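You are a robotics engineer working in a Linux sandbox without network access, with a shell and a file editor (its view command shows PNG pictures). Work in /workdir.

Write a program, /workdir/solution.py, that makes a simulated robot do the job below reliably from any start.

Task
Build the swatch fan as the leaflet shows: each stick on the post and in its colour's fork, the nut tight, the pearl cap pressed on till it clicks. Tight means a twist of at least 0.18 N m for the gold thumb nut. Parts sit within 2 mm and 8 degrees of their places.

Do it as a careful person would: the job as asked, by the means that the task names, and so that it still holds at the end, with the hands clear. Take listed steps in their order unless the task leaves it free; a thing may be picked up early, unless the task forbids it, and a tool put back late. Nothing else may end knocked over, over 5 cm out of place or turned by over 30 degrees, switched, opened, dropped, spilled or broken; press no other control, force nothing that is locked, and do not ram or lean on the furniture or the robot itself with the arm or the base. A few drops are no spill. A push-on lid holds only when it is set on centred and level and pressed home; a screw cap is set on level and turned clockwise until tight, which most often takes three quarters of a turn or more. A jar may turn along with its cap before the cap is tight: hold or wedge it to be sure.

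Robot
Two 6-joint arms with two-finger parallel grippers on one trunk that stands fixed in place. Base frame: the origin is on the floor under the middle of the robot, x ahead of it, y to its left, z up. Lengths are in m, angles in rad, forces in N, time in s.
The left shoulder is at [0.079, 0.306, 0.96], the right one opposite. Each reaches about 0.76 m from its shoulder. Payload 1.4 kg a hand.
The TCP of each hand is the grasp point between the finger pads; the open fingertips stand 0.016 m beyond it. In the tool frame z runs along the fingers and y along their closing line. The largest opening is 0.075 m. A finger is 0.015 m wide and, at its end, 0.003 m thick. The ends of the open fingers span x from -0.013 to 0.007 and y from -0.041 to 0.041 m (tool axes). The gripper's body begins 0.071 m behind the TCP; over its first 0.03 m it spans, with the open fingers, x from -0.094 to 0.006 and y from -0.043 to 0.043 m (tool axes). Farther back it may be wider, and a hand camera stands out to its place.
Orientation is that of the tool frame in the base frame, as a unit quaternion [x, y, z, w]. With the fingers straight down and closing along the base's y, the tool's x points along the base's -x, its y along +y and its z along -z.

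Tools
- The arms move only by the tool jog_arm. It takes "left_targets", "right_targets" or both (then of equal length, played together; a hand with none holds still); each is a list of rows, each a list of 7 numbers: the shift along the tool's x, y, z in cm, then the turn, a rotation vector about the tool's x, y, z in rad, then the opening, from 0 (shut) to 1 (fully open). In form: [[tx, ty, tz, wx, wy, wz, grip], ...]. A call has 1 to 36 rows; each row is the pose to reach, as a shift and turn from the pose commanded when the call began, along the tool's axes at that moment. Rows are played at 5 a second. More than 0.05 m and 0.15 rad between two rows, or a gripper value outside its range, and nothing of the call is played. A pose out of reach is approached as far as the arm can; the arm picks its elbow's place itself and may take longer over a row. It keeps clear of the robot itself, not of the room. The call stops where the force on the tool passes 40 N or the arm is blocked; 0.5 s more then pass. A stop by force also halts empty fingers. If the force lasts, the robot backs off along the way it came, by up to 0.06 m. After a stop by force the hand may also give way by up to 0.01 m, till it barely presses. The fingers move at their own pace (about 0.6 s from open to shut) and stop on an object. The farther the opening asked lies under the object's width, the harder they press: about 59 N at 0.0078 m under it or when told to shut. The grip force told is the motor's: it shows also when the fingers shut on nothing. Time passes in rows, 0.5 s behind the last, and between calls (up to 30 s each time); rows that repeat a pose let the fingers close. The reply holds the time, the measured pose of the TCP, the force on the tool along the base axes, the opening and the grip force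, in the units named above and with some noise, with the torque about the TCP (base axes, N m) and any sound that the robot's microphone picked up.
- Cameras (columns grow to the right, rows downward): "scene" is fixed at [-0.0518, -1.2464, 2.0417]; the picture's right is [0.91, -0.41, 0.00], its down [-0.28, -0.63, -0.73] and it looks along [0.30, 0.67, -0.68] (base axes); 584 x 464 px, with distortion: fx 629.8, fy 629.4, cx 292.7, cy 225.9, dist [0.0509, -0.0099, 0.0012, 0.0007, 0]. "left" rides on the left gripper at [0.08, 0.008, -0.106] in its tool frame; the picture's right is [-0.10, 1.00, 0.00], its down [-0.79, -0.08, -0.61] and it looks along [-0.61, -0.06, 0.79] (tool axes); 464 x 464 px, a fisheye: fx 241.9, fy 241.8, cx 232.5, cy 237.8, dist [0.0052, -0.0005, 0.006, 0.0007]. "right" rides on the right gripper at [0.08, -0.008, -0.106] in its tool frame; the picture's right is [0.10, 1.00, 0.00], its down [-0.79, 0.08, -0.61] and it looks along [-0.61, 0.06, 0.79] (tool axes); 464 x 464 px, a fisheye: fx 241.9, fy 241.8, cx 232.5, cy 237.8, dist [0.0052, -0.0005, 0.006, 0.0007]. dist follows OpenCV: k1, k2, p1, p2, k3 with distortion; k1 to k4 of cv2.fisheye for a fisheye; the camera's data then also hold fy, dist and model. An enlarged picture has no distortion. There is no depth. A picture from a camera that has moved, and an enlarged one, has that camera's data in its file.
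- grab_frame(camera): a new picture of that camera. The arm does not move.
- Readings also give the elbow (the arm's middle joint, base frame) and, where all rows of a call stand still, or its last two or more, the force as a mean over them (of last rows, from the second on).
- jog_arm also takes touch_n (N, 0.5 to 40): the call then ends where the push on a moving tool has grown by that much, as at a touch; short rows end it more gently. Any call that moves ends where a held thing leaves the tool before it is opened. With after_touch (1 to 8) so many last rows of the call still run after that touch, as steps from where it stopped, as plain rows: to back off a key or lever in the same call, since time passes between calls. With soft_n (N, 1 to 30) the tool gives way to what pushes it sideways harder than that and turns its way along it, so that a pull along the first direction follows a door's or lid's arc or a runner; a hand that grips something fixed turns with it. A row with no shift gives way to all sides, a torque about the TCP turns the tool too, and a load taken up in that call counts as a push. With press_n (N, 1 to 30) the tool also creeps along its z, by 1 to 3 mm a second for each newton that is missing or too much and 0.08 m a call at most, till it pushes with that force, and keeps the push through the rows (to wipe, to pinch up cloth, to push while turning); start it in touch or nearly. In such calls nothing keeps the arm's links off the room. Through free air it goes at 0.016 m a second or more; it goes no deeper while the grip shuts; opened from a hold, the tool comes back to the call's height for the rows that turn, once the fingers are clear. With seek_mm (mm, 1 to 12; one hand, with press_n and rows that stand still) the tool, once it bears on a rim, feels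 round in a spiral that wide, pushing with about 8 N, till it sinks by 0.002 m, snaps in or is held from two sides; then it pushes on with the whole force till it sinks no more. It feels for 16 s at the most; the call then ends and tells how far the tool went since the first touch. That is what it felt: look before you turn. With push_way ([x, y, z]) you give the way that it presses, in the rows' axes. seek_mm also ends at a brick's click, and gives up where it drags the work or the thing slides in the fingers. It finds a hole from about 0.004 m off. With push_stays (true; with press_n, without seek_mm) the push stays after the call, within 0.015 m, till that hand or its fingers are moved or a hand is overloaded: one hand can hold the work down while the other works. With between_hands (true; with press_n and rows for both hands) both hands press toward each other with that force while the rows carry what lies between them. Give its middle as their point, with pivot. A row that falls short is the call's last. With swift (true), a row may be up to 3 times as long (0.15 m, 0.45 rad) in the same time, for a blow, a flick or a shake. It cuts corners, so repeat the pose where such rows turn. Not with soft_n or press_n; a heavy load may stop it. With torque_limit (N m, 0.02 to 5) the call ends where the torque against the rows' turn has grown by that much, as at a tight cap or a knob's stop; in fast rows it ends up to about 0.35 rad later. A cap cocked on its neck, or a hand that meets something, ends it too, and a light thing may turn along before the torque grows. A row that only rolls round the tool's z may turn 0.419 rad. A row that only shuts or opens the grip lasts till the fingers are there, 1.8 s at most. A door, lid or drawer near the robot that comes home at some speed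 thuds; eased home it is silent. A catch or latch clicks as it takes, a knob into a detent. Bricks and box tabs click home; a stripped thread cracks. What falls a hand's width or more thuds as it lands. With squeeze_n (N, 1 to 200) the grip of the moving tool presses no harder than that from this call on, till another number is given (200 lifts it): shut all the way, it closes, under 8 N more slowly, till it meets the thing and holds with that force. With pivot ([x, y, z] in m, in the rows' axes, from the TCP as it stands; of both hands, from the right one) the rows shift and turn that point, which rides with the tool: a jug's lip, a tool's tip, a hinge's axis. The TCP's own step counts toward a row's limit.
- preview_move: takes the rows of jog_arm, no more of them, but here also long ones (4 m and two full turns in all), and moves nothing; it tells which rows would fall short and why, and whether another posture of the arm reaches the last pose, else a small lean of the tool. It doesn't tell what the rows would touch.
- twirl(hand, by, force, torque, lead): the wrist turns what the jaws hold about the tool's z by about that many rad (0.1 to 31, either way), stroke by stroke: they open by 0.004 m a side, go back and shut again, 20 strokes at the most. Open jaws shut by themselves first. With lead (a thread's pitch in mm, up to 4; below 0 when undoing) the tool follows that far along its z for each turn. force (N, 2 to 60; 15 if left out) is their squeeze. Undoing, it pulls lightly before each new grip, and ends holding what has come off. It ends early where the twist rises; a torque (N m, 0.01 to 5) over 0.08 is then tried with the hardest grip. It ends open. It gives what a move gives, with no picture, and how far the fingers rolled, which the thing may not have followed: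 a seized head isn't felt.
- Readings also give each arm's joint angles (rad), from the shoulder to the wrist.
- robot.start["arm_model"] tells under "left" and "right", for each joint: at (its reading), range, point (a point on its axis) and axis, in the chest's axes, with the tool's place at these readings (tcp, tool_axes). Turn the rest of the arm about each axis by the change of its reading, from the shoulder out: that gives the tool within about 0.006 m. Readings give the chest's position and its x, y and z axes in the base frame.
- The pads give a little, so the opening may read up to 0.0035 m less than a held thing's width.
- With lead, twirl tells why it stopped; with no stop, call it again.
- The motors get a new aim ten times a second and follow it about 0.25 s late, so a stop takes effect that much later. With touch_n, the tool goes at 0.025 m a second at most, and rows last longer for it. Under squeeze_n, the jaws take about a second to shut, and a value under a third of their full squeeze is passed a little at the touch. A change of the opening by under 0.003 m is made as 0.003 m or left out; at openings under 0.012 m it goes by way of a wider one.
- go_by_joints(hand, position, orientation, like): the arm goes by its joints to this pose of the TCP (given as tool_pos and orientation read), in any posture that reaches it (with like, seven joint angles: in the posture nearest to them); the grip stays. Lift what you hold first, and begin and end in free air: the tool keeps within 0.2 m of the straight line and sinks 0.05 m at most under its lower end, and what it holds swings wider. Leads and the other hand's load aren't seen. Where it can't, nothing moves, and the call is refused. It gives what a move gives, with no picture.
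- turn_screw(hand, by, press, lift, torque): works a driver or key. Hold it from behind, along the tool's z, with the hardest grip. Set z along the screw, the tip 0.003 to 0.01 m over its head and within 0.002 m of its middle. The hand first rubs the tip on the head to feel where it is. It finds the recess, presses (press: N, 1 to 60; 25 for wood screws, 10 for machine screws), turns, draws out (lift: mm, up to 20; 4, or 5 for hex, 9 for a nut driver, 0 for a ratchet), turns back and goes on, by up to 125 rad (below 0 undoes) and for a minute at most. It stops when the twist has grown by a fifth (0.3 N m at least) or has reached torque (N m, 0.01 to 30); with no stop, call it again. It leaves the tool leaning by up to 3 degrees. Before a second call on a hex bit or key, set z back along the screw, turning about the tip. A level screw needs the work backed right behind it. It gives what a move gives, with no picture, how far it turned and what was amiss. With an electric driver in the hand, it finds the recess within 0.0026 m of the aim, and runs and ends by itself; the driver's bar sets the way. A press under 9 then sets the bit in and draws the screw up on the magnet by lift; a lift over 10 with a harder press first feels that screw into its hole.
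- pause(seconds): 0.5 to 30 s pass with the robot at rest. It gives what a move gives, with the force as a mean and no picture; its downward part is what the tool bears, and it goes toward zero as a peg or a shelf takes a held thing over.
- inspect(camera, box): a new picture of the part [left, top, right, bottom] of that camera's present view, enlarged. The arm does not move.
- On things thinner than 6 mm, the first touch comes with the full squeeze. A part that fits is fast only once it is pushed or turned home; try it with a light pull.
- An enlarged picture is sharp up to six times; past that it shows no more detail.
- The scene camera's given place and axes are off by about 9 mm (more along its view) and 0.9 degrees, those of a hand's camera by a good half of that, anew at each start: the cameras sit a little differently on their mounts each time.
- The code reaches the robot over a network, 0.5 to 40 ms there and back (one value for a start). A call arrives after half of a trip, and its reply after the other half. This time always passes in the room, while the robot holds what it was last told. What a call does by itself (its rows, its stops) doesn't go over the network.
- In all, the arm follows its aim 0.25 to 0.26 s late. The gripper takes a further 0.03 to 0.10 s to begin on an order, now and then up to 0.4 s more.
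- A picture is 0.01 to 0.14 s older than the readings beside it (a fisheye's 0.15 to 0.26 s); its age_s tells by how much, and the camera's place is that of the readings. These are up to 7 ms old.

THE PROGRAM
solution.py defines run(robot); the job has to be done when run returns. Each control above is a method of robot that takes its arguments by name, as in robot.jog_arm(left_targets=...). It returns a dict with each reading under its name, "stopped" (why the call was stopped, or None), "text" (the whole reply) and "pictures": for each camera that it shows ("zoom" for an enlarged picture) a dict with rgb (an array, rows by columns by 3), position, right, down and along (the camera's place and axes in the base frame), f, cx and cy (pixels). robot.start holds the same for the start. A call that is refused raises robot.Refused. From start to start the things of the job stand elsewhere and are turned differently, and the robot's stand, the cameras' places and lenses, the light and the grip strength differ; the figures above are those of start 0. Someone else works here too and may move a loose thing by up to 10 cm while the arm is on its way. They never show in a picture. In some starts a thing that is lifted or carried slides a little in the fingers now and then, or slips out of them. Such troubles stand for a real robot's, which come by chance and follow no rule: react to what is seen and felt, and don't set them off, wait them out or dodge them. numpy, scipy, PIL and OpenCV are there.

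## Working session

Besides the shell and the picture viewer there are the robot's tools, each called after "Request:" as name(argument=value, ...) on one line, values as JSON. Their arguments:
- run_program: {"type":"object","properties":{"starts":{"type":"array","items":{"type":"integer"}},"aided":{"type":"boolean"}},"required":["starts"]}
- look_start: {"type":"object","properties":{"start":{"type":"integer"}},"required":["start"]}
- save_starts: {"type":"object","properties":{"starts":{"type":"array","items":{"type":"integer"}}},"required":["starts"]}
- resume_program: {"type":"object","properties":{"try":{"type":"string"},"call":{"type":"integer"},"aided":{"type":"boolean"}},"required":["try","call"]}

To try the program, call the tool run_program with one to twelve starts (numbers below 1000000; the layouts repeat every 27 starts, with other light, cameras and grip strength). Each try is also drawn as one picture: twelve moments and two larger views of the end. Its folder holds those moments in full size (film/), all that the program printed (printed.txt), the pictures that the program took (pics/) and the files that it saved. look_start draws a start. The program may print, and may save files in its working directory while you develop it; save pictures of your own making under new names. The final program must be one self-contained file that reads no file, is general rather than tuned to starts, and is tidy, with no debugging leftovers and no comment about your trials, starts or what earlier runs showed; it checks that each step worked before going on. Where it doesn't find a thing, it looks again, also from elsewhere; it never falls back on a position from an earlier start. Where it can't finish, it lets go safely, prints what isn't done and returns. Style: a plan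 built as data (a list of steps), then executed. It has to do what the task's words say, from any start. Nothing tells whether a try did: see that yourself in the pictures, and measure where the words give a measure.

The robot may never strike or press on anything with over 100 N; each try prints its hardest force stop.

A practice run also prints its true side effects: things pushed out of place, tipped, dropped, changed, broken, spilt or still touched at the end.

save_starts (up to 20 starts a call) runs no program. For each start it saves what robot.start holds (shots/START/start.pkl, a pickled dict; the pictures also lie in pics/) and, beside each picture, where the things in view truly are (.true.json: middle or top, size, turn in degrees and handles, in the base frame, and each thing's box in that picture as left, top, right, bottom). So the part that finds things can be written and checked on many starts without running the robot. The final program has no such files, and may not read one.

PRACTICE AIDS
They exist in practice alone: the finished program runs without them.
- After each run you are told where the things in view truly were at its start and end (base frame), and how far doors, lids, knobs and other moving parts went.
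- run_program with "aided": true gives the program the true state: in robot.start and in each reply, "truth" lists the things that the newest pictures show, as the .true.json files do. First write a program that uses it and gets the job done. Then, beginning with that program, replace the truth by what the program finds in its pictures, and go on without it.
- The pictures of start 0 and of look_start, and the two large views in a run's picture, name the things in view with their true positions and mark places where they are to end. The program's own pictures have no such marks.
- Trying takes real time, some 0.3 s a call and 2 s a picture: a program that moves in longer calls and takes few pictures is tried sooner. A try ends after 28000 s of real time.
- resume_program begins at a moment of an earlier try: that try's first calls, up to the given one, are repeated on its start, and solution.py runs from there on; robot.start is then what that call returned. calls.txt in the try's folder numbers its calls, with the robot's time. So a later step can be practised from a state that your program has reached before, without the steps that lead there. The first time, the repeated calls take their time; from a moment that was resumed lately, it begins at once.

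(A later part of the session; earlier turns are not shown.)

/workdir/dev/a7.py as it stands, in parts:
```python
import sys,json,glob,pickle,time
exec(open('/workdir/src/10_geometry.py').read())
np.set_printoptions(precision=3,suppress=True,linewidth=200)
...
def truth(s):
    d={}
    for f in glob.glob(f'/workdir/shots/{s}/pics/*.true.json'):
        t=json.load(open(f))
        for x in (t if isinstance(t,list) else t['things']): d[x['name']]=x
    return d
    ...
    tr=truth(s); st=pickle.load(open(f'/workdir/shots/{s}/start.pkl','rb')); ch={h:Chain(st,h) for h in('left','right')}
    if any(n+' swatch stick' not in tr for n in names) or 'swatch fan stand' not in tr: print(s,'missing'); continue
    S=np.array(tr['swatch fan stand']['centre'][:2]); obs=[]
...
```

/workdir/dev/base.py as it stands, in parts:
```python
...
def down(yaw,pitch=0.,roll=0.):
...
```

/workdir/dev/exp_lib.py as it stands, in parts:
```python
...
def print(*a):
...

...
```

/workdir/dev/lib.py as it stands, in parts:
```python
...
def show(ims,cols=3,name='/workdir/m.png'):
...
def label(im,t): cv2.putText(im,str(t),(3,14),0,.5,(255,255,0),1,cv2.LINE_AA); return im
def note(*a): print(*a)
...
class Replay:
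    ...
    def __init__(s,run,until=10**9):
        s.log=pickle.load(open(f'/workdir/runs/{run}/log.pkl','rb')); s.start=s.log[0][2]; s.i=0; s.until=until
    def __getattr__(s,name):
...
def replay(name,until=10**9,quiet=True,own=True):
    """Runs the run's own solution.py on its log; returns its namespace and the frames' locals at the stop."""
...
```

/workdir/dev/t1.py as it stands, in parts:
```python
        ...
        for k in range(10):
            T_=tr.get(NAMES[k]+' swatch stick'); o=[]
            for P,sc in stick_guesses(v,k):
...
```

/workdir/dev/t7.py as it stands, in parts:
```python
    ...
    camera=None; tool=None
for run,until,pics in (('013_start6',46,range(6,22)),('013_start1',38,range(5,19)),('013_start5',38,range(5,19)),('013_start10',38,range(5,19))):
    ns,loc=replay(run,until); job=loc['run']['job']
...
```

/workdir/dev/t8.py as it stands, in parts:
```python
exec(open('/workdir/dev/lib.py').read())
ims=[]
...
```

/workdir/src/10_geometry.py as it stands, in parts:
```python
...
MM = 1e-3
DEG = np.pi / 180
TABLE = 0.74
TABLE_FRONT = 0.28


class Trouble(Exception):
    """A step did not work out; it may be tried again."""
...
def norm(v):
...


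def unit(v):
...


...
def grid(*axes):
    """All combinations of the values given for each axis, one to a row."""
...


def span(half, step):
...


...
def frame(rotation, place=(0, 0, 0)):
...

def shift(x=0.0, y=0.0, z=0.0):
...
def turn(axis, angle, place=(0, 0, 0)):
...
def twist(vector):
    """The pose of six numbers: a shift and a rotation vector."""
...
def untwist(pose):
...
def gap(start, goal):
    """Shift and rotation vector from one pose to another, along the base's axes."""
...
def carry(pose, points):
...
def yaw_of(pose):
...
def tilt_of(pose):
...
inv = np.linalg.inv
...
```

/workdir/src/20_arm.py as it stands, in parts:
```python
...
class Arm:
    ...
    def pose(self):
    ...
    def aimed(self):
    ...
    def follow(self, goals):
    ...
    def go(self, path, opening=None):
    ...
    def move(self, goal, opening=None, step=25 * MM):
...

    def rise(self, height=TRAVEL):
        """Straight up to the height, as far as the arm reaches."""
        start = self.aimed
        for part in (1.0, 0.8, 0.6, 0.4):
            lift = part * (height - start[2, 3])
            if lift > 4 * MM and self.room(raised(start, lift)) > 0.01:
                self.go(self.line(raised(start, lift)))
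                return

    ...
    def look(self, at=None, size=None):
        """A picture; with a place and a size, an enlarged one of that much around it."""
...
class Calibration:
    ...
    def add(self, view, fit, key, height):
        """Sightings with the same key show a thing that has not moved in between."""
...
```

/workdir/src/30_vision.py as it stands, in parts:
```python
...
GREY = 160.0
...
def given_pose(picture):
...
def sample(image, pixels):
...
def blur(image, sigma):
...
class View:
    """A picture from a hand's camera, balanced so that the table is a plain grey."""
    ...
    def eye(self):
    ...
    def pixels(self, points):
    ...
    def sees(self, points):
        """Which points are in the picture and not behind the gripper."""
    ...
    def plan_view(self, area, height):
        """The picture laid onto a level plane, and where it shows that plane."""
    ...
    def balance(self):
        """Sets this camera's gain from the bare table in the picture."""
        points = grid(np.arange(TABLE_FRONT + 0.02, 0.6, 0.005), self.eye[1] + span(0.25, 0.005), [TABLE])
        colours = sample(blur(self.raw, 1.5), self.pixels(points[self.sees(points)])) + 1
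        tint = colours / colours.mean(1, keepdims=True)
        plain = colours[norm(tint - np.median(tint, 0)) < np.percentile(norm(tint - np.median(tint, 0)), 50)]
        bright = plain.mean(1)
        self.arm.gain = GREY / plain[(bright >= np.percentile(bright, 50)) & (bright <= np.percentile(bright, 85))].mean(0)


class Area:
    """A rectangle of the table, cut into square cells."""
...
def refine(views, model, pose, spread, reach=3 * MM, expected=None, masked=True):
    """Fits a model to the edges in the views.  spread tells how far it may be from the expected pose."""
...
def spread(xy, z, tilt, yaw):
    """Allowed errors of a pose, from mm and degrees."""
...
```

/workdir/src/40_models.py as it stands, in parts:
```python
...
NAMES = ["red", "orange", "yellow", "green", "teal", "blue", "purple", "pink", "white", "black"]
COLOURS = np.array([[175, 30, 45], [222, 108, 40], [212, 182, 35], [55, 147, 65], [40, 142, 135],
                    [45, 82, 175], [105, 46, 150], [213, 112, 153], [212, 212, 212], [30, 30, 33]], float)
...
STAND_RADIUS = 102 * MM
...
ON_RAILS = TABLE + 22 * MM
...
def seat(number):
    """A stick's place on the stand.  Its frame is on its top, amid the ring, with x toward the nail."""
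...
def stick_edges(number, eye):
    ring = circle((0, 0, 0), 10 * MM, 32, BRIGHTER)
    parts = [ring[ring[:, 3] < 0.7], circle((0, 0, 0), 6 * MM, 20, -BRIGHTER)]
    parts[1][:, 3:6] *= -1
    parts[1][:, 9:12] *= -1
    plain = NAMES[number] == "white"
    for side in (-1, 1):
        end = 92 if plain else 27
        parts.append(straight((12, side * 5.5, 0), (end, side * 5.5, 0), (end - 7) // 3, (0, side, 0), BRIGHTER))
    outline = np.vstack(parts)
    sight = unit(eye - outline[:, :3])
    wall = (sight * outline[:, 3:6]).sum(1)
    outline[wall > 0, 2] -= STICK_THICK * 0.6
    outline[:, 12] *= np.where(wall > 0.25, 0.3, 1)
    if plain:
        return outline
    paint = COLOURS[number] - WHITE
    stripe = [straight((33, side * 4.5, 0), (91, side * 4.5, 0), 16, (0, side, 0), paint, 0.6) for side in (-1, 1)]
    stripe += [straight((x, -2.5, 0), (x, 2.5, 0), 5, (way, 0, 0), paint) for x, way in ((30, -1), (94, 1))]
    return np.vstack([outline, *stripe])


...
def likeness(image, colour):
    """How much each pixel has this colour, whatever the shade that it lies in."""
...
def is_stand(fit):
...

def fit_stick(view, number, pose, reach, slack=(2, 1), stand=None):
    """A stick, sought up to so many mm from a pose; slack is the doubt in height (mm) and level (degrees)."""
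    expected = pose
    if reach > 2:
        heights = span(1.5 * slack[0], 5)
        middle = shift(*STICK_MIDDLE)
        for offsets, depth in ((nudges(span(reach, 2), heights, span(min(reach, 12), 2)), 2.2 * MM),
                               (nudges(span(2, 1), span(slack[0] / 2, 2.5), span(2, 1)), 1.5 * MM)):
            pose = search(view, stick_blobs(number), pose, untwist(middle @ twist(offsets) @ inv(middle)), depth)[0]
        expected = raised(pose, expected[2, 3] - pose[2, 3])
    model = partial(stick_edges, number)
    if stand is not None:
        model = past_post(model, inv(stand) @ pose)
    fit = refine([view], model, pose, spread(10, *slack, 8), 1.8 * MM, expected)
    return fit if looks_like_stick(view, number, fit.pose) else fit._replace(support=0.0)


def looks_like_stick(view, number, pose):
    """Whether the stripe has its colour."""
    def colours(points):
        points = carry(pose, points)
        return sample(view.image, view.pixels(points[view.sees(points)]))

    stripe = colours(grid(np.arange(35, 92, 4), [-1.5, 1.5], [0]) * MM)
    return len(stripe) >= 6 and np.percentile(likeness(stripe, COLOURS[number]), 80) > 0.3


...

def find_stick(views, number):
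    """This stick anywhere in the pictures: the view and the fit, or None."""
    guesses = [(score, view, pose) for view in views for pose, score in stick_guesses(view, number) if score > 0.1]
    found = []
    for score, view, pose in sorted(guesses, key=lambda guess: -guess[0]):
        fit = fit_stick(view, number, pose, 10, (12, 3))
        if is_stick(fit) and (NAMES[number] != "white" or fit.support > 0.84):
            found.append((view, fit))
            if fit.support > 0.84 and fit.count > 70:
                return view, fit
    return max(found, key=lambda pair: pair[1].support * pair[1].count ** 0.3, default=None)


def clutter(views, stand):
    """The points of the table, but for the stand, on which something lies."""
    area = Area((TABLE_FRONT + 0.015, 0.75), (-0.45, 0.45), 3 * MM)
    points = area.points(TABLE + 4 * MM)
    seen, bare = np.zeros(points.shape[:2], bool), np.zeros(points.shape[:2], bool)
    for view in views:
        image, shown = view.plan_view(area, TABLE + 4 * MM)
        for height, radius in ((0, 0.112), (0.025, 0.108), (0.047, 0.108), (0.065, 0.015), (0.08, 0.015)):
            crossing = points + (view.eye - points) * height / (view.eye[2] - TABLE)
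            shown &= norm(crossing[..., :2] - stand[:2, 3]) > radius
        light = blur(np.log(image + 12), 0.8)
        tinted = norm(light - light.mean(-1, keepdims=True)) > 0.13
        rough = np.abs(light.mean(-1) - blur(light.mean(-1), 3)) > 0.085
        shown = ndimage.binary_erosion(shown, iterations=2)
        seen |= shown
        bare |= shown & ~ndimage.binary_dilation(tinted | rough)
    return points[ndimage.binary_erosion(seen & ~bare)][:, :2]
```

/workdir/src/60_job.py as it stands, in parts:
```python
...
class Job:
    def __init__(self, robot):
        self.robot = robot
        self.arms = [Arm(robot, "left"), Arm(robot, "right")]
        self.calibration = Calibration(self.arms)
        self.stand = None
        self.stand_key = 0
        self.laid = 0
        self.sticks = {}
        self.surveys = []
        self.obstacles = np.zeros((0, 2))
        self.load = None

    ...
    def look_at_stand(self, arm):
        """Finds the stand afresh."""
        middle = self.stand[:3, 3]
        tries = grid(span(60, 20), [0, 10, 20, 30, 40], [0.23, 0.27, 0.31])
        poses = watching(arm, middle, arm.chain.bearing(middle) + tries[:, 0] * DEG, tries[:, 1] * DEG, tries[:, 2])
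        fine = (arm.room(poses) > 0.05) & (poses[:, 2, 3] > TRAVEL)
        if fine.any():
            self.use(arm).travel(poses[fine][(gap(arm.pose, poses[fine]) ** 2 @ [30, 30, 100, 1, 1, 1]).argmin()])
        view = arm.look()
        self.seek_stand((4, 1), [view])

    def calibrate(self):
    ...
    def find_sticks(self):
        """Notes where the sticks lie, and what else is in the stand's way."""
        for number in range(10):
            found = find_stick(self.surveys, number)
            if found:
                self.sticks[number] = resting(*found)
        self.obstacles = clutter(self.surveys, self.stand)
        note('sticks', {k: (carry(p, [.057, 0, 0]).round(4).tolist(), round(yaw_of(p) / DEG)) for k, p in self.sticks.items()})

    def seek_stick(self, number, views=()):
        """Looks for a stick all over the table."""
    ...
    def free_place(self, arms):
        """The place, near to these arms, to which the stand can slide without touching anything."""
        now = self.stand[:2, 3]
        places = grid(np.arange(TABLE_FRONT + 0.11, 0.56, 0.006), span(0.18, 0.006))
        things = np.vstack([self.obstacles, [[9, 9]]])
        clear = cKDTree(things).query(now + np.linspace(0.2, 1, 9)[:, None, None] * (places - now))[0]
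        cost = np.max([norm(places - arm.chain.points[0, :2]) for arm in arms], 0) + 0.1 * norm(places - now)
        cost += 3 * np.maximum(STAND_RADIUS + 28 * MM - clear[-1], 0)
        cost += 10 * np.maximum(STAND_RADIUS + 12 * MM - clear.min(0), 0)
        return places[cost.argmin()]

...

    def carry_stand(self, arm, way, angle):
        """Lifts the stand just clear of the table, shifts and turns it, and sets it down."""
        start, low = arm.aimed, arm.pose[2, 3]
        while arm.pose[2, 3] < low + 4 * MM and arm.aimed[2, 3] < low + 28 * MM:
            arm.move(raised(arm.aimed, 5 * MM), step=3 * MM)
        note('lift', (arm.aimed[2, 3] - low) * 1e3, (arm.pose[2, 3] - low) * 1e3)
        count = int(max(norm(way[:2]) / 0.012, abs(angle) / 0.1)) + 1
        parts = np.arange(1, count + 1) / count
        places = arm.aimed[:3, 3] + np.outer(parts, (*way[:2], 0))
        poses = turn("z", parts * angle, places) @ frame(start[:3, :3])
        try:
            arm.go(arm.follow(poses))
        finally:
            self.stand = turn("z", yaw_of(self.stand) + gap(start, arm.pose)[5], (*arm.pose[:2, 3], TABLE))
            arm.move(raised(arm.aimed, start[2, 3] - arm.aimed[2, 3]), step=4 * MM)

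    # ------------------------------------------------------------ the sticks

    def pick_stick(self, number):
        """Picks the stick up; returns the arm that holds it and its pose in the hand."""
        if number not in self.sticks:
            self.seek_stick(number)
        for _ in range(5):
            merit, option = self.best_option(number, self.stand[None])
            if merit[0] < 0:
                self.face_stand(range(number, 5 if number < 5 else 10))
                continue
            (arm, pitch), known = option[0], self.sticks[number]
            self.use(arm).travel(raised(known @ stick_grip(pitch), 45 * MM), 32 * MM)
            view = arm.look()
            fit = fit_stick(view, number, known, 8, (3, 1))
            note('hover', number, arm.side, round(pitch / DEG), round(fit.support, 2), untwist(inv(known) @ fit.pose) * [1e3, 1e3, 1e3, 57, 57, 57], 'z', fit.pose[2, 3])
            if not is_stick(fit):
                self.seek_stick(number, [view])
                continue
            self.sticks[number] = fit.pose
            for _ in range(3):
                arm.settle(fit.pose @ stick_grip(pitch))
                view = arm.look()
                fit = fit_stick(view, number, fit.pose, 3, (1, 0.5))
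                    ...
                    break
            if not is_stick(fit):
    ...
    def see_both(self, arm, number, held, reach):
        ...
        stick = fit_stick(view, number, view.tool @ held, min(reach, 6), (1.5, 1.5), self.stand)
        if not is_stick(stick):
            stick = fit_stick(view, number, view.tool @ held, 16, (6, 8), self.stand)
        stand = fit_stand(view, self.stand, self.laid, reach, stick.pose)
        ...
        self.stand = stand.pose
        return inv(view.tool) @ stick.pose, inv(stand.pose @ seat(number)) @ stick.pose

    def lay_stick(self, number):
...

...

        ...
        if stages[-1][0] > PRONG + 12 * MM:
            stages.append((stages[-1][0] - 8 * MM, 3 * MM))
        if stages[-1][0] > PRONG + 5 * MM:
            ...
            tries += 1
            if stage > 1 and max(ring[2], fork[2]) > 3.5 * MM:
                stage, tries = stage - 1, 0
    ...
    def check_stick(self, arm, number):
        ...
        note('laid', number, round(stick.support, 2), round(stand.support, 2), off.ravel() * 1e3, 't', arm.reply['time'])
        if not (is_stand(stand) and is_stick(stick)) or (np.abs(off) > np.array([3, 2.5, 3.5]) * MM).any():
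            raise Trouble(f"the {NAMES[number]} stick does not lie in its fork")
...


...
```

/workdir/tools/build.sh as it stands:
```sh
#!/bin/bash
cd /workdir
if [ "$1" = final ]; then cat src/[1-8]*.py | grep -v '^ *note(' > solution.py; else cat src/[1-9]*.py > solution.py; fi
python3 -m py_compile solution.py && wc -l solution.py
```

View /workdir/m.png

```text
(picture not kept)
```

```bash
cd /workdir; cat > dev/t9.py <<'EOF'
exec(open('/workdir/dev/lib.py').read())
for s in range(27):
    T={}
    for f in glob.glob(f'/workdir/shots/{s}/pics/*.true.json'):
        for t in json.load(open(f))['things']: T[t['name']]=t
    jar=[t for n,t in T.items() if n=='black powder jar']
    lev=T.get('door lever')
    edge=jar[0]['centre'][0]-.301 if jar else lev['centre'][0]+.207 if lev else np.nan
    def board(mid,back,size):
        t=T[mid+' swatch stick']; a=(t['yaw']+90)*DEG
        return turn('z',a,(*t['centre'][:2],0))@shift(-back),size
    B=[board('orange',.0175,(.19,.2)),board('black',-.0075,(.15,.2))]
    pts=np.vstack([carry(p,grid(np.linspace(-sz[0]/2,sz[0]/2,41),np.linspace(-sz[1]/2,sz[1]/2,41),[0]))[:,:2] for p,sz in B])
    P=grid(np.arange(.3,.56,.003),span(.2,.003)); c=cKDTree(pts).query(P)[0]
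    out=[]
    for over in (0,.025):
        ok=(c>.112)&(P[:,0]>edge+.102-over)
        d=norm(P-[.06,-.3]); d[~ok]=9; i=d.argmin(); out+=[P[i].round(3),round(d[i],3)]
    print(s,'edge %.3f'%edge,'stand',T['swatch fan stand']['centre'][:2],*out,T.get('nut and stick board',{}).get('size'))
EOF
python3 dev/t9.py
```

```text
0 edge 0.295 stand [0.516, -0.105] [ 0.399 -0.147] 0.372 [ 0.372 -0.162] 0.341 None
1 edge 0.295 stand [0.538, -0.029] [ 0.399 -0.132] 0.378 [ 0.372 -0.201] 0.327 None
2 edge 0.295 stand [0.472, 0.044] [ 0.399 -0.051] 0.421 [ 0.372 -0.057] 0.395 None
3 edge 0.346 stand [0.523, 0.097] [0.45  0.003] 0.494 [ 0.423 -0.018] 0.46 None
4 edge 0.295 stand [0.477, 0.146] [ 0.399 -0.012] 0.445 [ 0.372 -0.093] 0.374 None
5 edge 0.345 stand [0.557, 0.024] [ 0.447 -0.057] 0.457 [ 0.423 -0.063] 0.434 None
6 edge 0.245 stand [0.412, -0.019] [ 0.348 -0.051] 0.381 [ 0.324 -0.057] 0.359 None
7 edge 0.245 stand [0.454, 0.045] [0.348 0.024] 0.433 [0.324 0.015] 0.411 None
8 edge 0.295 stand [0.491, 0.092] [0.399 0.015] 0.463 [0.372 0.006] 0.437 None
9 edge nan stand [0.482, -0.008] [ 0.3   -0.201] 9.0 [ 0.3   -0.201] 9.0 None
10 edge nan stand [0.474, 0.132] [ 0.3   -0.201] 9.0 [ 0.3   -0.201] 9.0 None
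11 edge nan stand [0.463, 0.03] [ 0.3   -0.201] 9.0 [ 0.3   -0.201] 9.0 [0.2, 0.2, 0.02]
12 edge nan stand [0.449, 0.112] [ 0.3   -0.201] 9.0 [ 0.3   -0.201] 9.0 [0.2, 0.2, 0.02]
13 edge 0.245 stand [0.465, 0.058] [0.348 0.018] 0.429 [0.324 0.012] 0.409 None
14 edge nan stand [0.533, 0.024] [ 0.3   -0.201] 9.0 [ 0.3   -0.201] 9.0 [0.2, 0.2, 0.02]
15 edge 0.296 stand [0.479, 0.114] [ 0.399 -0.012] 0.445 [ 0.375 -0.03 ] 0.415 None
16 edge nan stand [0.46, 0.03] [ 0.3   -0.201] 9.0 [ 0.3   -0.201] 9.0 [0.2, 0.2, 0.02]
17 edge 0.295 stand [0.466, 0.033] [ 0.399 -0.054] 0.419 [ 0.372 -0.075] 0.385 None
18 edge 0.246 stand [0.464, -0.059] [ 0.348 -0.147] 0.326 [ 0.324 -0.198] 0.283 [0.2, 0.2, 0.02]
19 edge nan stand [0.506, 0.077] [ 0.3   -0.201] 9.0 [ 0.3   -0.201] 9.0 [0.2, 0.2, 0.02]
20 edge 0.296 stand [0.487, -0.065] [ 0.399 -0.201] 0.353 [ 0.375 -0.201] 0.33 None
21 edge nan stand [0.42, -0.083] [ 0.3   -0.201] 9.0 [ 0.3   -0.201] 9.0 [0.2, 0.2, 0.02]
22 edge nan stand [0.514, 0.111] [ 0.3   -0.201] 9.0 [ 0.3   -0.201] 9.0 None
23 edge nan stand [0.467, -0.007] [ 0.3   -0.201] 9.0 [ 0.3   -0.201] 9.0 [0.2, 0.2, 0.02]
24 edge nan stand [0.487, -0.056] [ 0.3   -0.201] 9.0 [ 0.3   -0.201] 9.0 None
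25 edge nan stand [0.418, 0.028] [ 0.3   -0.201] 9.0 [ 0.3   -0.201] 9.0 [0.2, 0.2, 0.02]
26 edge 0.295 stand [0.493, 0.083] [0.399 0.003] 0.455 [ 0.372 -0.006] 0.429 None
```

```bash
cd /workdir; python3 - <<'EOF'
s=open('dev/t9.py').read()
s=s.replace("    def board(","""    pic=pickle.load(open(f'/workdir/shots/{s}/start.pkl','rb'))['pictures']['scene']
    M=inv(given_pose(pic)); K=np.array([[pic['f'],0,pic['cx']],[0,pic['fy'],pic['cy']],[0,0,1.]])
    pr=lambda X: cv2.projectPoints(carry(M,X),np.zeros(3),np.zeros(3),K,np.array(pic['dist']))[0][:,0]
    TS=[t for t in json.load(open(f'/workdir/shots/{s}/pics/000_scene.true.json'))['things'] if t['name'] in ('pearl cap','gold thumb nut','hub cover') or 'swatch stick' in t['name']]
    d=np.median([np.reshape(t['box'],(2,2)).mean(0)-pr(np.array([t['centre']]))[0] for t in TS],0)
    xs=np.arange(.2,.4,.002); X=grid(xs,np.arange(-.72,-.6,.01),[TABLE])
    prof=sample(pic['rgb'].astype(np.float32),pr(X)+d).mean(-1).reshape(len(xs),-1); g=np.median(np.gradient(prof,axis=0),1)
    e2=xs[g.argmax()]; print('%.3f %.3f'%(edge,e2),end='  '); edge=round((e2-.245)/.05)*.05+.245
    def board(""")
open('dev/t9.py','w').write(s)
EOF
python3 dev/t9.py | cut -c1-120
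```

```text
0.295 0.292  0 edge 0.295 stand [0.516, -0.105] [ 0.399 -0.147] 0.372 [ 0.372 -0.162] 0.341 None
0.295 0.284  1 edge 0.295 stand [0.538, -0.029] [ 0.399 -0.132] 0.378 [ 0.372 -0.201] 0.327 None
0.295 0.296  2 edge 0.295 stand [0.472, 0.044] [ 0.399 -0.051] 0.421 [ 0.372 -0.057] 0.395 None
0.346 0.236  3 edge 0.245 stand [0.523, 0.097] [ 0.348 -0.201] 0.305 [ 0.324 -0.201] 0.282 None
0.295 0.304  4 edge 0.295 stand [0.477, 0.146] [ 0.399 -0.012] 0.445 [ 0.372 -0.093] 0.374 None
0.345 0.388  5 edge 0.395 stand [0.557, 0.024] [ 0.498 -0.057] 0.501 [ 0.474 -0.057] 0.48 None
0.245 0.398  6 edge 0.395 stand [0.412, -0.019] [ 0.498 -0.054] 0.502 [ 0.474 -0.054] 0.482 None
0.245 0.250  7 edge 0.245 stand [0.454, 0.045] [0.348 0.024] 0.433 [0.324 0.015] 0.411 None
0.295 0.264  8 edge 0.245 stand [0.491, 0.092] [ 0.348 -0.009] 0.409 [ 0.324 -0.036] 0.373 None
nan 0.206  9 edge 0.195 stand [0.482, -0.008] [ 0.3   -0.201] 0.26 [ 0.3   -0.201] 0.26 None
nan 0.336  10 edge 0.345 stand [0.474, 0.132] [0.447 0.069] 0.535 [0.423 0.069] 0.518 None
nan 0.250  11 edge 0.245 stand [0.463, 0.03] [ 0.348 -0.036] 0.391 [ 0.324 -0.042] 0.369 [0.2, 0.2, 0.02]Traceback (most recent call last):
  File "/workdir/dev/t9.py", line 13, in <module>
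    d=np.median([np.reshape(t['box'],(2,2)).mean(0)-pr(np.array([t['centre']]))[0] for t in TS],0)
                            ~^^^^^^^
KeyError: 'box'
```

```bash
cd /workdir; python3 - <<'EOF'
def sub(p,pairs):
    s=open(p).read()
    for a,b in pairs:
        if isinstance(a,tuple): i=s.index(a[0]); j=s.index(a[1],i) if a[1] else len(s); s=s[:i]+b+s[j:]
        else:
            assert a in s,(p,a); s=s.replace(a,b)
    open(p,'w').write(s)
open('/workdir/tools/ed.py','w').write('''def sub(p,pairs):
    p='/workdir/src/'+p; s=open(p).read()
    for a,b in pairs:
        if isinstance(a,tuple): i=s.index(a[0]); j=s.index(a[1],i) if a[1] else len(s); s=s[:i]+b+s[j:]
        else:
            assert a in s,(p,a); s=s.replace(a,b)
    open(p,'w').write(s)
''')
sub('src/10_geometry.py',[("TABLE_FRONT = 0.28\n","")])
sub('src/30_vision.py',[("np.arange(TABLE_FRONT + 0.02, 0.6, 0.005)","np.arange(0.33, 0.6, 0.005)")])
sub('src/40_models.py',[
("for x, way in ((30, -1), (94, 1))]","for x, way in ((29.8, -1), (93, 1))]"),
("def fit_stick(view, number, pose, reach, slack=(2, 1), stand=None):","def fit_stick(view, number, pose, reach, slack=(2, 1), stand=None):"),
('''    fit = refine([view], model, pose, spread(10, *slack, 8), 1.8 * MM, expected)
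    return fit if looks_like_stick(view, number, fit.pose) else fit._replace(support=0.0)
''','''    return refine([view], model, pose, spread(10, *slack, 8), 1.8 * MM, expected)
'''),
(('def looks_like_stick(','def find_stick('),'''def has_colour(view, number, pose):
    points = carry(pose, grid(np.r_[np.arange(35, 92, 4), 103, 108, 113], [-1.5, 1.5], [0]) * MM)
    stripe = sample(view.image, view.pixels(points[view.sees(points)]))
    return len(stripe) >= 6 and np.percentile(likeness(stripe, COLOURS[number]), 80) > 0.3


def is_stick(fit, least=40):
    return fit.support > 0.66 and fit.count > least


'''),
('''        if is_stick(fit) and (NAMES[number] != "white" or fit.support > 0.84):''','''        if is_stick(fit) and has_colour(view, number, fit.pose) and (NAMES[number] != "white" or fit.support > 0.84):'''),
(('def clutter(',None),'''def table_front(views):
    """How far toward the robot the table is seen to reach."""
    area = Area((0.2, 0.42), (-0.45, 0.45), 3 * MM)
    seen, light = 0, 0
    for view in views:
        image, shown = view.plan_view(area, TABLE)
        seen, light = seen + shown.sum(1), light + (shown & (image[..., 0] > 0.62 * GREY)).sum(1)
    return area.xs[np.flatnonzero(np.r_[True, (light < 0.3 * seen + 15)[1:]])[-1]]


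def clutter(views, stand, front):
    """The points of the table, but for the stand, on which something lies."""
    area = Area((front + 0.02, 0.8), (-0.45, 0.45), 3 * MM)
    points = area.points(TABLE + 4 * MM)
    seen, bare = np.zeros(points.shape[:2]), np.zeros(points.shape[:2])
    for view in views:
        image, shown = view.plan_view(area, TABLE + 4 * MM)
        for height, radius in ((0, 0.116), (0.025, 0.112), (0.047, 0.112), (0.065, 0.015), (0.08, 0.015)):
            crossing = points + (view.eye - points) * height / (view.eye[2] - TABLE)
            shown &= norm(crossing[..., :2] - stand[:2, 3]) > radius
        light = blur(np.log(image + 12), 0.8)
        tinted = norm(light - light.mean(-1, keepdims=True)) > 0.13
        rough = np.abs(light.mean(-1) - blur(light.mean(-1), 3)) > 0.085
        shown = ndimage.binary_erosion(shown, iterations=2)
        seen += shown
        bare += shown & ~ndimage.binary_dilation(tinted | rough)
    covered = ndimage.binary_opening(bare < 0.25 * seen, np.ones((4, 4)))
    return points[ndimage.binary_erosion(covered)][:, :2]
'''),
])
sub('src/20_arm.py',[('''    def rise(self''','''    def insist(self, place):
        """Brings a loaded hand to the place, by aiming as far past it as the load calls for."""
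        for _ in range(9):
            way = place - self.pose[:3, 3]
            if norm(way) < 2.5 * MM or norm(self.aimed[:3, 3] - place) > 45 * MM:
                return
            self.move(shift(*unit(way) * min(1.3 * norm(way), 8 * MM)) @ self.aimed, step=4 * MM)

    def rise(self''')])
sub('src/60_job.py',[
("        self.obstacles = np.zeros((0, 2))\n","        self.front = None\n        self.obstacles = None\n"),
('''                view = arm.look()
                expected = self.cal''','''                view = arm.look()
                self.surveys.append(view)
                expected = self.cal'''),
("            found = find_stick(self.surveys, number)\n","            found = find_stick(self.surveys[:2], number)\n"),
("        self.obstacles = clutter(self.surveys, self.stand)\n","        self.front = table_front(self.surveys)\n        self.obstacles = clutter(self.surveys, self.stand, self.front)\n        note('front', self.front)\n"),
("np.arange(TABLE_FRONT + 0.11, 0.56, 0.006)","np.arange(self.front + STAND_RADIUS + 3 * MM, 0.6, 0.006)"),
(('    def carry_stand(','    # ------------------------------------------------------------ the sticks'),'''    def carry_stand(self, arm, way, angle):
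        """Lifts the stand just clear of the table, shifts and turns it, and sets it down."""
        start, unloaded = arm.pose, arm.aimed
        way = np.r_[way[:2], 0]
        try:
            arm.insist(start[:3, 3] + (0, 0, 7 * MM))
            note('lift', gap(start, arm.aimed)[:3] * 1e3, gap(start, arm.pose)[:3] * 1e3)
            count = int(max(norm(way) / 0.012, abs(angle) / 0.1)) + 1
            parts = np.arange(1, count + 1) / count
            path = arm.follow(turn("z", parts * angle, arm.aimed[:3, 3] + np.outer(parts, way)) @ frame(unloaded[:3, :3]))
            arm.go(path + path[-1:])
            arm.insist(start[:3, 3] + way + (0, 0, 6 * MM))
        finally:
            moved = gap(start, arm.pose)
            self.stand = turn("z", yaw_of(self.stand) + moved[5], self.stand[:3, 3] + (*moved[:2], 0))
            arm.move(frame(arm.aimed[:3, :3], unloaded[:3, 3] + (*moved[:2], 0)), step=4 * MM)

'''),
('''            if not is_stick(fit):
                self.seek_stick(number, [view])
                continue
            self.sticks[number] = fit.pose
''','''            if not (is_stick(fit) and has_colour(view, number, fit.pose)):
                self.seek_stick(number, [view])
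                continue
            self.sticks[number] = fit.pose
            if abs(fit.pose[2, 3] - ON_RAILS) < 7 * MM and tilt_of(fit.pose) < 2.5 * DEG:
                self.calibration.add(view, fit, len(self.calibration.sightings), ON_RAILS)
'''),
('''        if not is_stick(stick):
            stick = fit_stick(view, number, view.tool @ held, 16''','''        if not is_stick(stick, 20):
            stick = fit_stick(view, number, view.tool @ held, 16'''),
('''        if not is_stick(stick):
            raise Trouble(f"the {NAMES[number]} stick is not seen in the hand")''','''        if not is_stick(stick, 20):
            raise Trouble(f"the {NAMES[number]} stick is not seen in the hand")'''),
('''        return inv(view.tool) @ stick.pose, inv(stand.pose @ seat(number)) @ stick.pose
''','''        slide = untwist(inv(view.tool @ held) @ stick.pose)
        if norm(slide[:3]) < 2 * MM and abs(slide[4]) < 2 * DEG:
            slide[2:5] = 0
        slide[3] = 0
        return held @ twist(slide), inv(stand.pose @ seat(number)) @ view.tool @ held @ twist(slide)
'''),
("stages.append((stages[-1][0] - 8 * MM, 3 * MM))","stages.append((stages[-1][0] - 9 * MM, 3 * MM))"),
("max(ring[2], fork[2]) > 3.5 * MM","max(ring[2], fork[2]) > 3.8 * MM"),
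("if not (is_stand(stand) and is_stick(stick))","if not (is_stand(stand) and is_stick(stick, 20))"),
])
EOF
cat > dev/t8.py <<'EOF'
exec(open('/workdir/dev/lib.py').read())
ims=[]
for run in ('013_start1','013_start5','013_start10','013_start6'):
    ns,loc=replay(run,47 if '6' in run else 39); job=loc['run']['job']
    L=pickle.load(open(f'/workdir/runs/{run}/log.pkl','rb'))[1:47 if '6' in run else 39]
    vs=[View(p,[a for a in job.arms if a.side==k][0]) for e in L for k,p in e[2].get('pictures',{}).items() if k!='zoom']
    area=Area((.25,.75),(-.45,.45),1.5*MM); t=time.time()
    front=table_front(vs); ob=clutter(vs,job.stand,front); print(run,front,time.time()-t)
    for v in vs[1:2]:
        im,sh=v.plan_view(area,TABLE+4*MM); im=np.clip(im*(.4+.6*sh[...,None]),0,255).astype(np.uint8)
        ij=((ob-[.25,-.45])/1.5e-3).round().astype(int); ij=ij[(ij>=0).all(1)&(ij<im.shape[:2]).all(1)]; im[ij[:,0],ij[:,1]]=(255,0,0)
        ims.append(label(np.ascontiguousarray(im[::-1,::-1]),run))
show(ims,2)
EOF
python3 dev/t8.py; tools/build.sh
```

```text
013_start1 0.2 0.6616036891937256
013_start5 0.34100000000000014 0.5605263710021973
013_start10 0.2 0.6918866634368896
013_start6 0.2 0.810816764831543
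1450 solution.py
```

View /workdir/m.png

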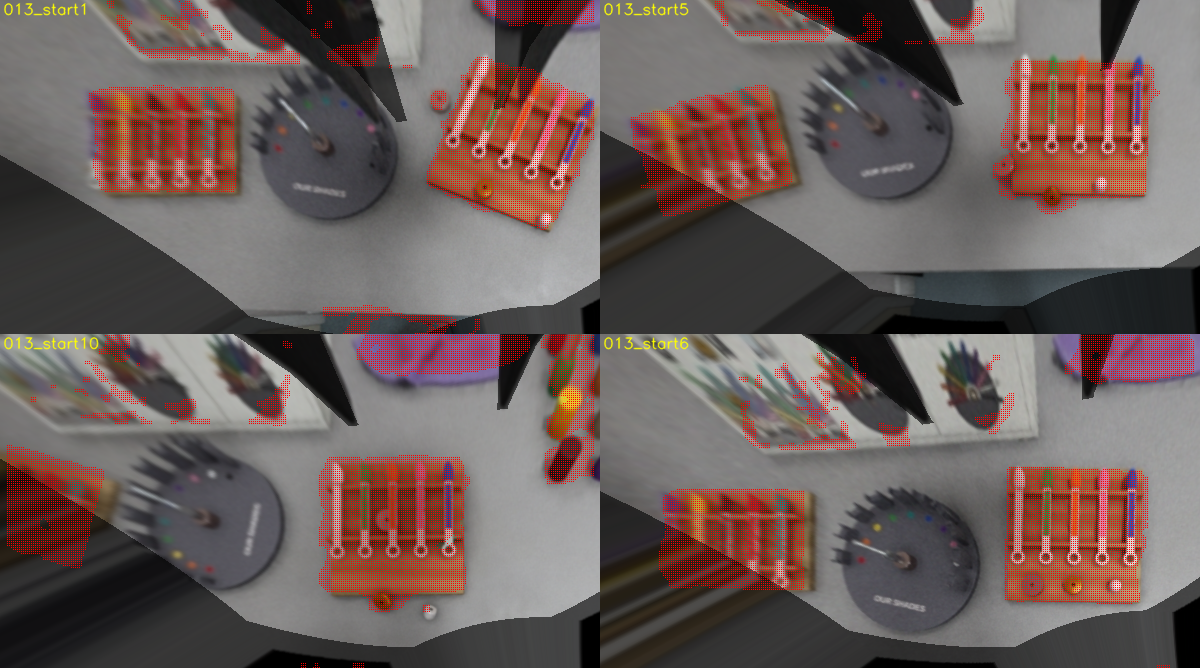

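```bash
cd /workdir; cat > dev/t10.py <<'EOF'
exec(open('/workdir/dev/lib.py').read())
ims=[]
for run in ('013_start1','013_start5','013_start10','013_start6'):
    ns,loc=replay(run,47 if '6' in run else 39); job=loc['run']['job']
    L=pickle.load(open(f'/workdir/runs/{run}/log.pkl','rb'))[1:47 if '6' in run else 39]
    vs=[View(p,[a for a in job.arms if a.side==k][0]) for e in L for k,p in e[2].get('pictures',{}).items() if k!='zoom']
    area=Area((.15,.45),(-.45,.45),1.5*MM); acc=0; n=0
    for v in vs:
        im,sh=v.plan_view(area,TABLE); acc=acc+im*sh[...,None]; n=n+sh[...,None]
    im=acc/np.maximum(n,1); print(run,[ (round(area.xs[i],3),im[i][n[i,:,0]>0].mean(0).round().astype(int).tolist(),int(n[i].sum())) for i in range(34,150,16)])
    ims.append(label(np.ascontiguousarray(np.clip(im,0,255).astype(np.uint8)[::-1,::-1]),run))
show(ims,2)
EOF
python3 dev/t10.py
```

```text
013_start1 [(np.float64(0.201), [100, 104, 101], 1192), (np.float64(0.225), [102, 107, 105], 1276), (np.float64(0.249), [102, 107, 106], 1442), (np.float64(0.273), [103, 108, 108], 2016), (np.float64(0.297), [140, 140, 139], 2539), (np.float64(0.321), [143, 143, 143], 3175), (np.float64(0.345), [145, 145, 145], 3737), (np.float64(0.369), [147, 147, 147], 4431)]
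013_start5 [(np.float64(0.201), [95, 98, 96], 1435), (np.float64(0.225), [96, 99, 97], 1597), (np.float64(0.249), [98, 101, 99], 1763), (np.float64(0.273), [100, 103, 101], 1879), (np.float64(0.297), [101, 105, 105], 2163), (np.float64(0.321), [100, 106, 106], 2658), (np.float64(0.345), [120, 122, 123], 3492), (np.float64(0.369), [144, 143, 143], 4036)]
013_start10 [(np.float64(0.201), [100, 104, 103], 2061), (np.float64(0.225), [99, 104, 103], 2394), (np.float64(0.249), [117, 119, 119], 2813), (np.float64(0.273), [133, 132, 131], 3149), (np.float64(0.297), [130, 129, 128], 3818), (np.float64(0.321), [132, 131, 131], 4662), (np.float64(0.345), [129, 128, 126], 5261), (np.float64(0.369), [130, 123, 115], 5641)]
013_start6 [(np.float64(0.201), [103, 110, 110], 3319), (np.float64(0.225), [102, 109, 111], 4129), (np.float64(0.249), [145, 145, 145], 5144), (np.float64(0.273), [146, 145, 145], 5695), (np.float64(0.297), [145, 145, 145], 6418), (np.float64(0.321), [142, 141, 143], 6891), (np.float64(0.345), [136, 135, 135], 7154), (np.float64(0.369), [129, 120, 111], 7456)]
```

View /workdir/m.png

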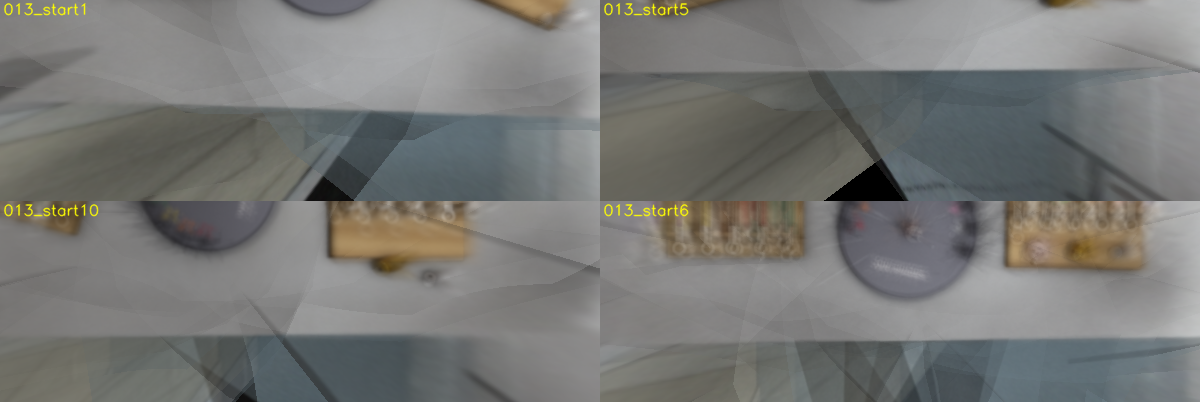

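```bash
cd /workdir; python3 - <<'EOF'
from tools.ed import sub
sub('40_models.py',[(('def table_front(','def clutter('),'''def table_front(views):
    """The x of the table's front edge."""
    area = Area((0.15, 0.42), (-0.2, 0.2), 3 * MM)
    steps, seen = 0, 0
    for view in views:
        image, shown = view.plan_view(area, TABLE)
        shown = ndimage.binary_erosion(shown, iterations=3, border_value=1)
        steps = steps + shown * ndimage.gaussian_filter1d(np.log(image[..., 0] + 12), 2, axis=0, order=1)
        seen = seen + shown
    return area.xs[np.median(steps / np.maximum(seen, 1), axis=1).argmax()]


''')])
sub('60_job.py',[("np.arange(self.front + STAND_RADIUS + 3 * MM, 0.6, 0.006)","np.arange(max(self.front + STAND_RADIUS + 5 * MM, 0.385), 0.6, 0.006)")])
EOF
python3 dev/t8.py; tools/build.sh
```

```text
013_start1 0.29100000000000015 0.5689973831176758
013_start5 0.3450000000000002 0.5072615146636963
013_start10 0.24900000000000008 0.5866944789886475
013_start6 0.24000000000000007 0.8721060752868652
1452 solution.py
```

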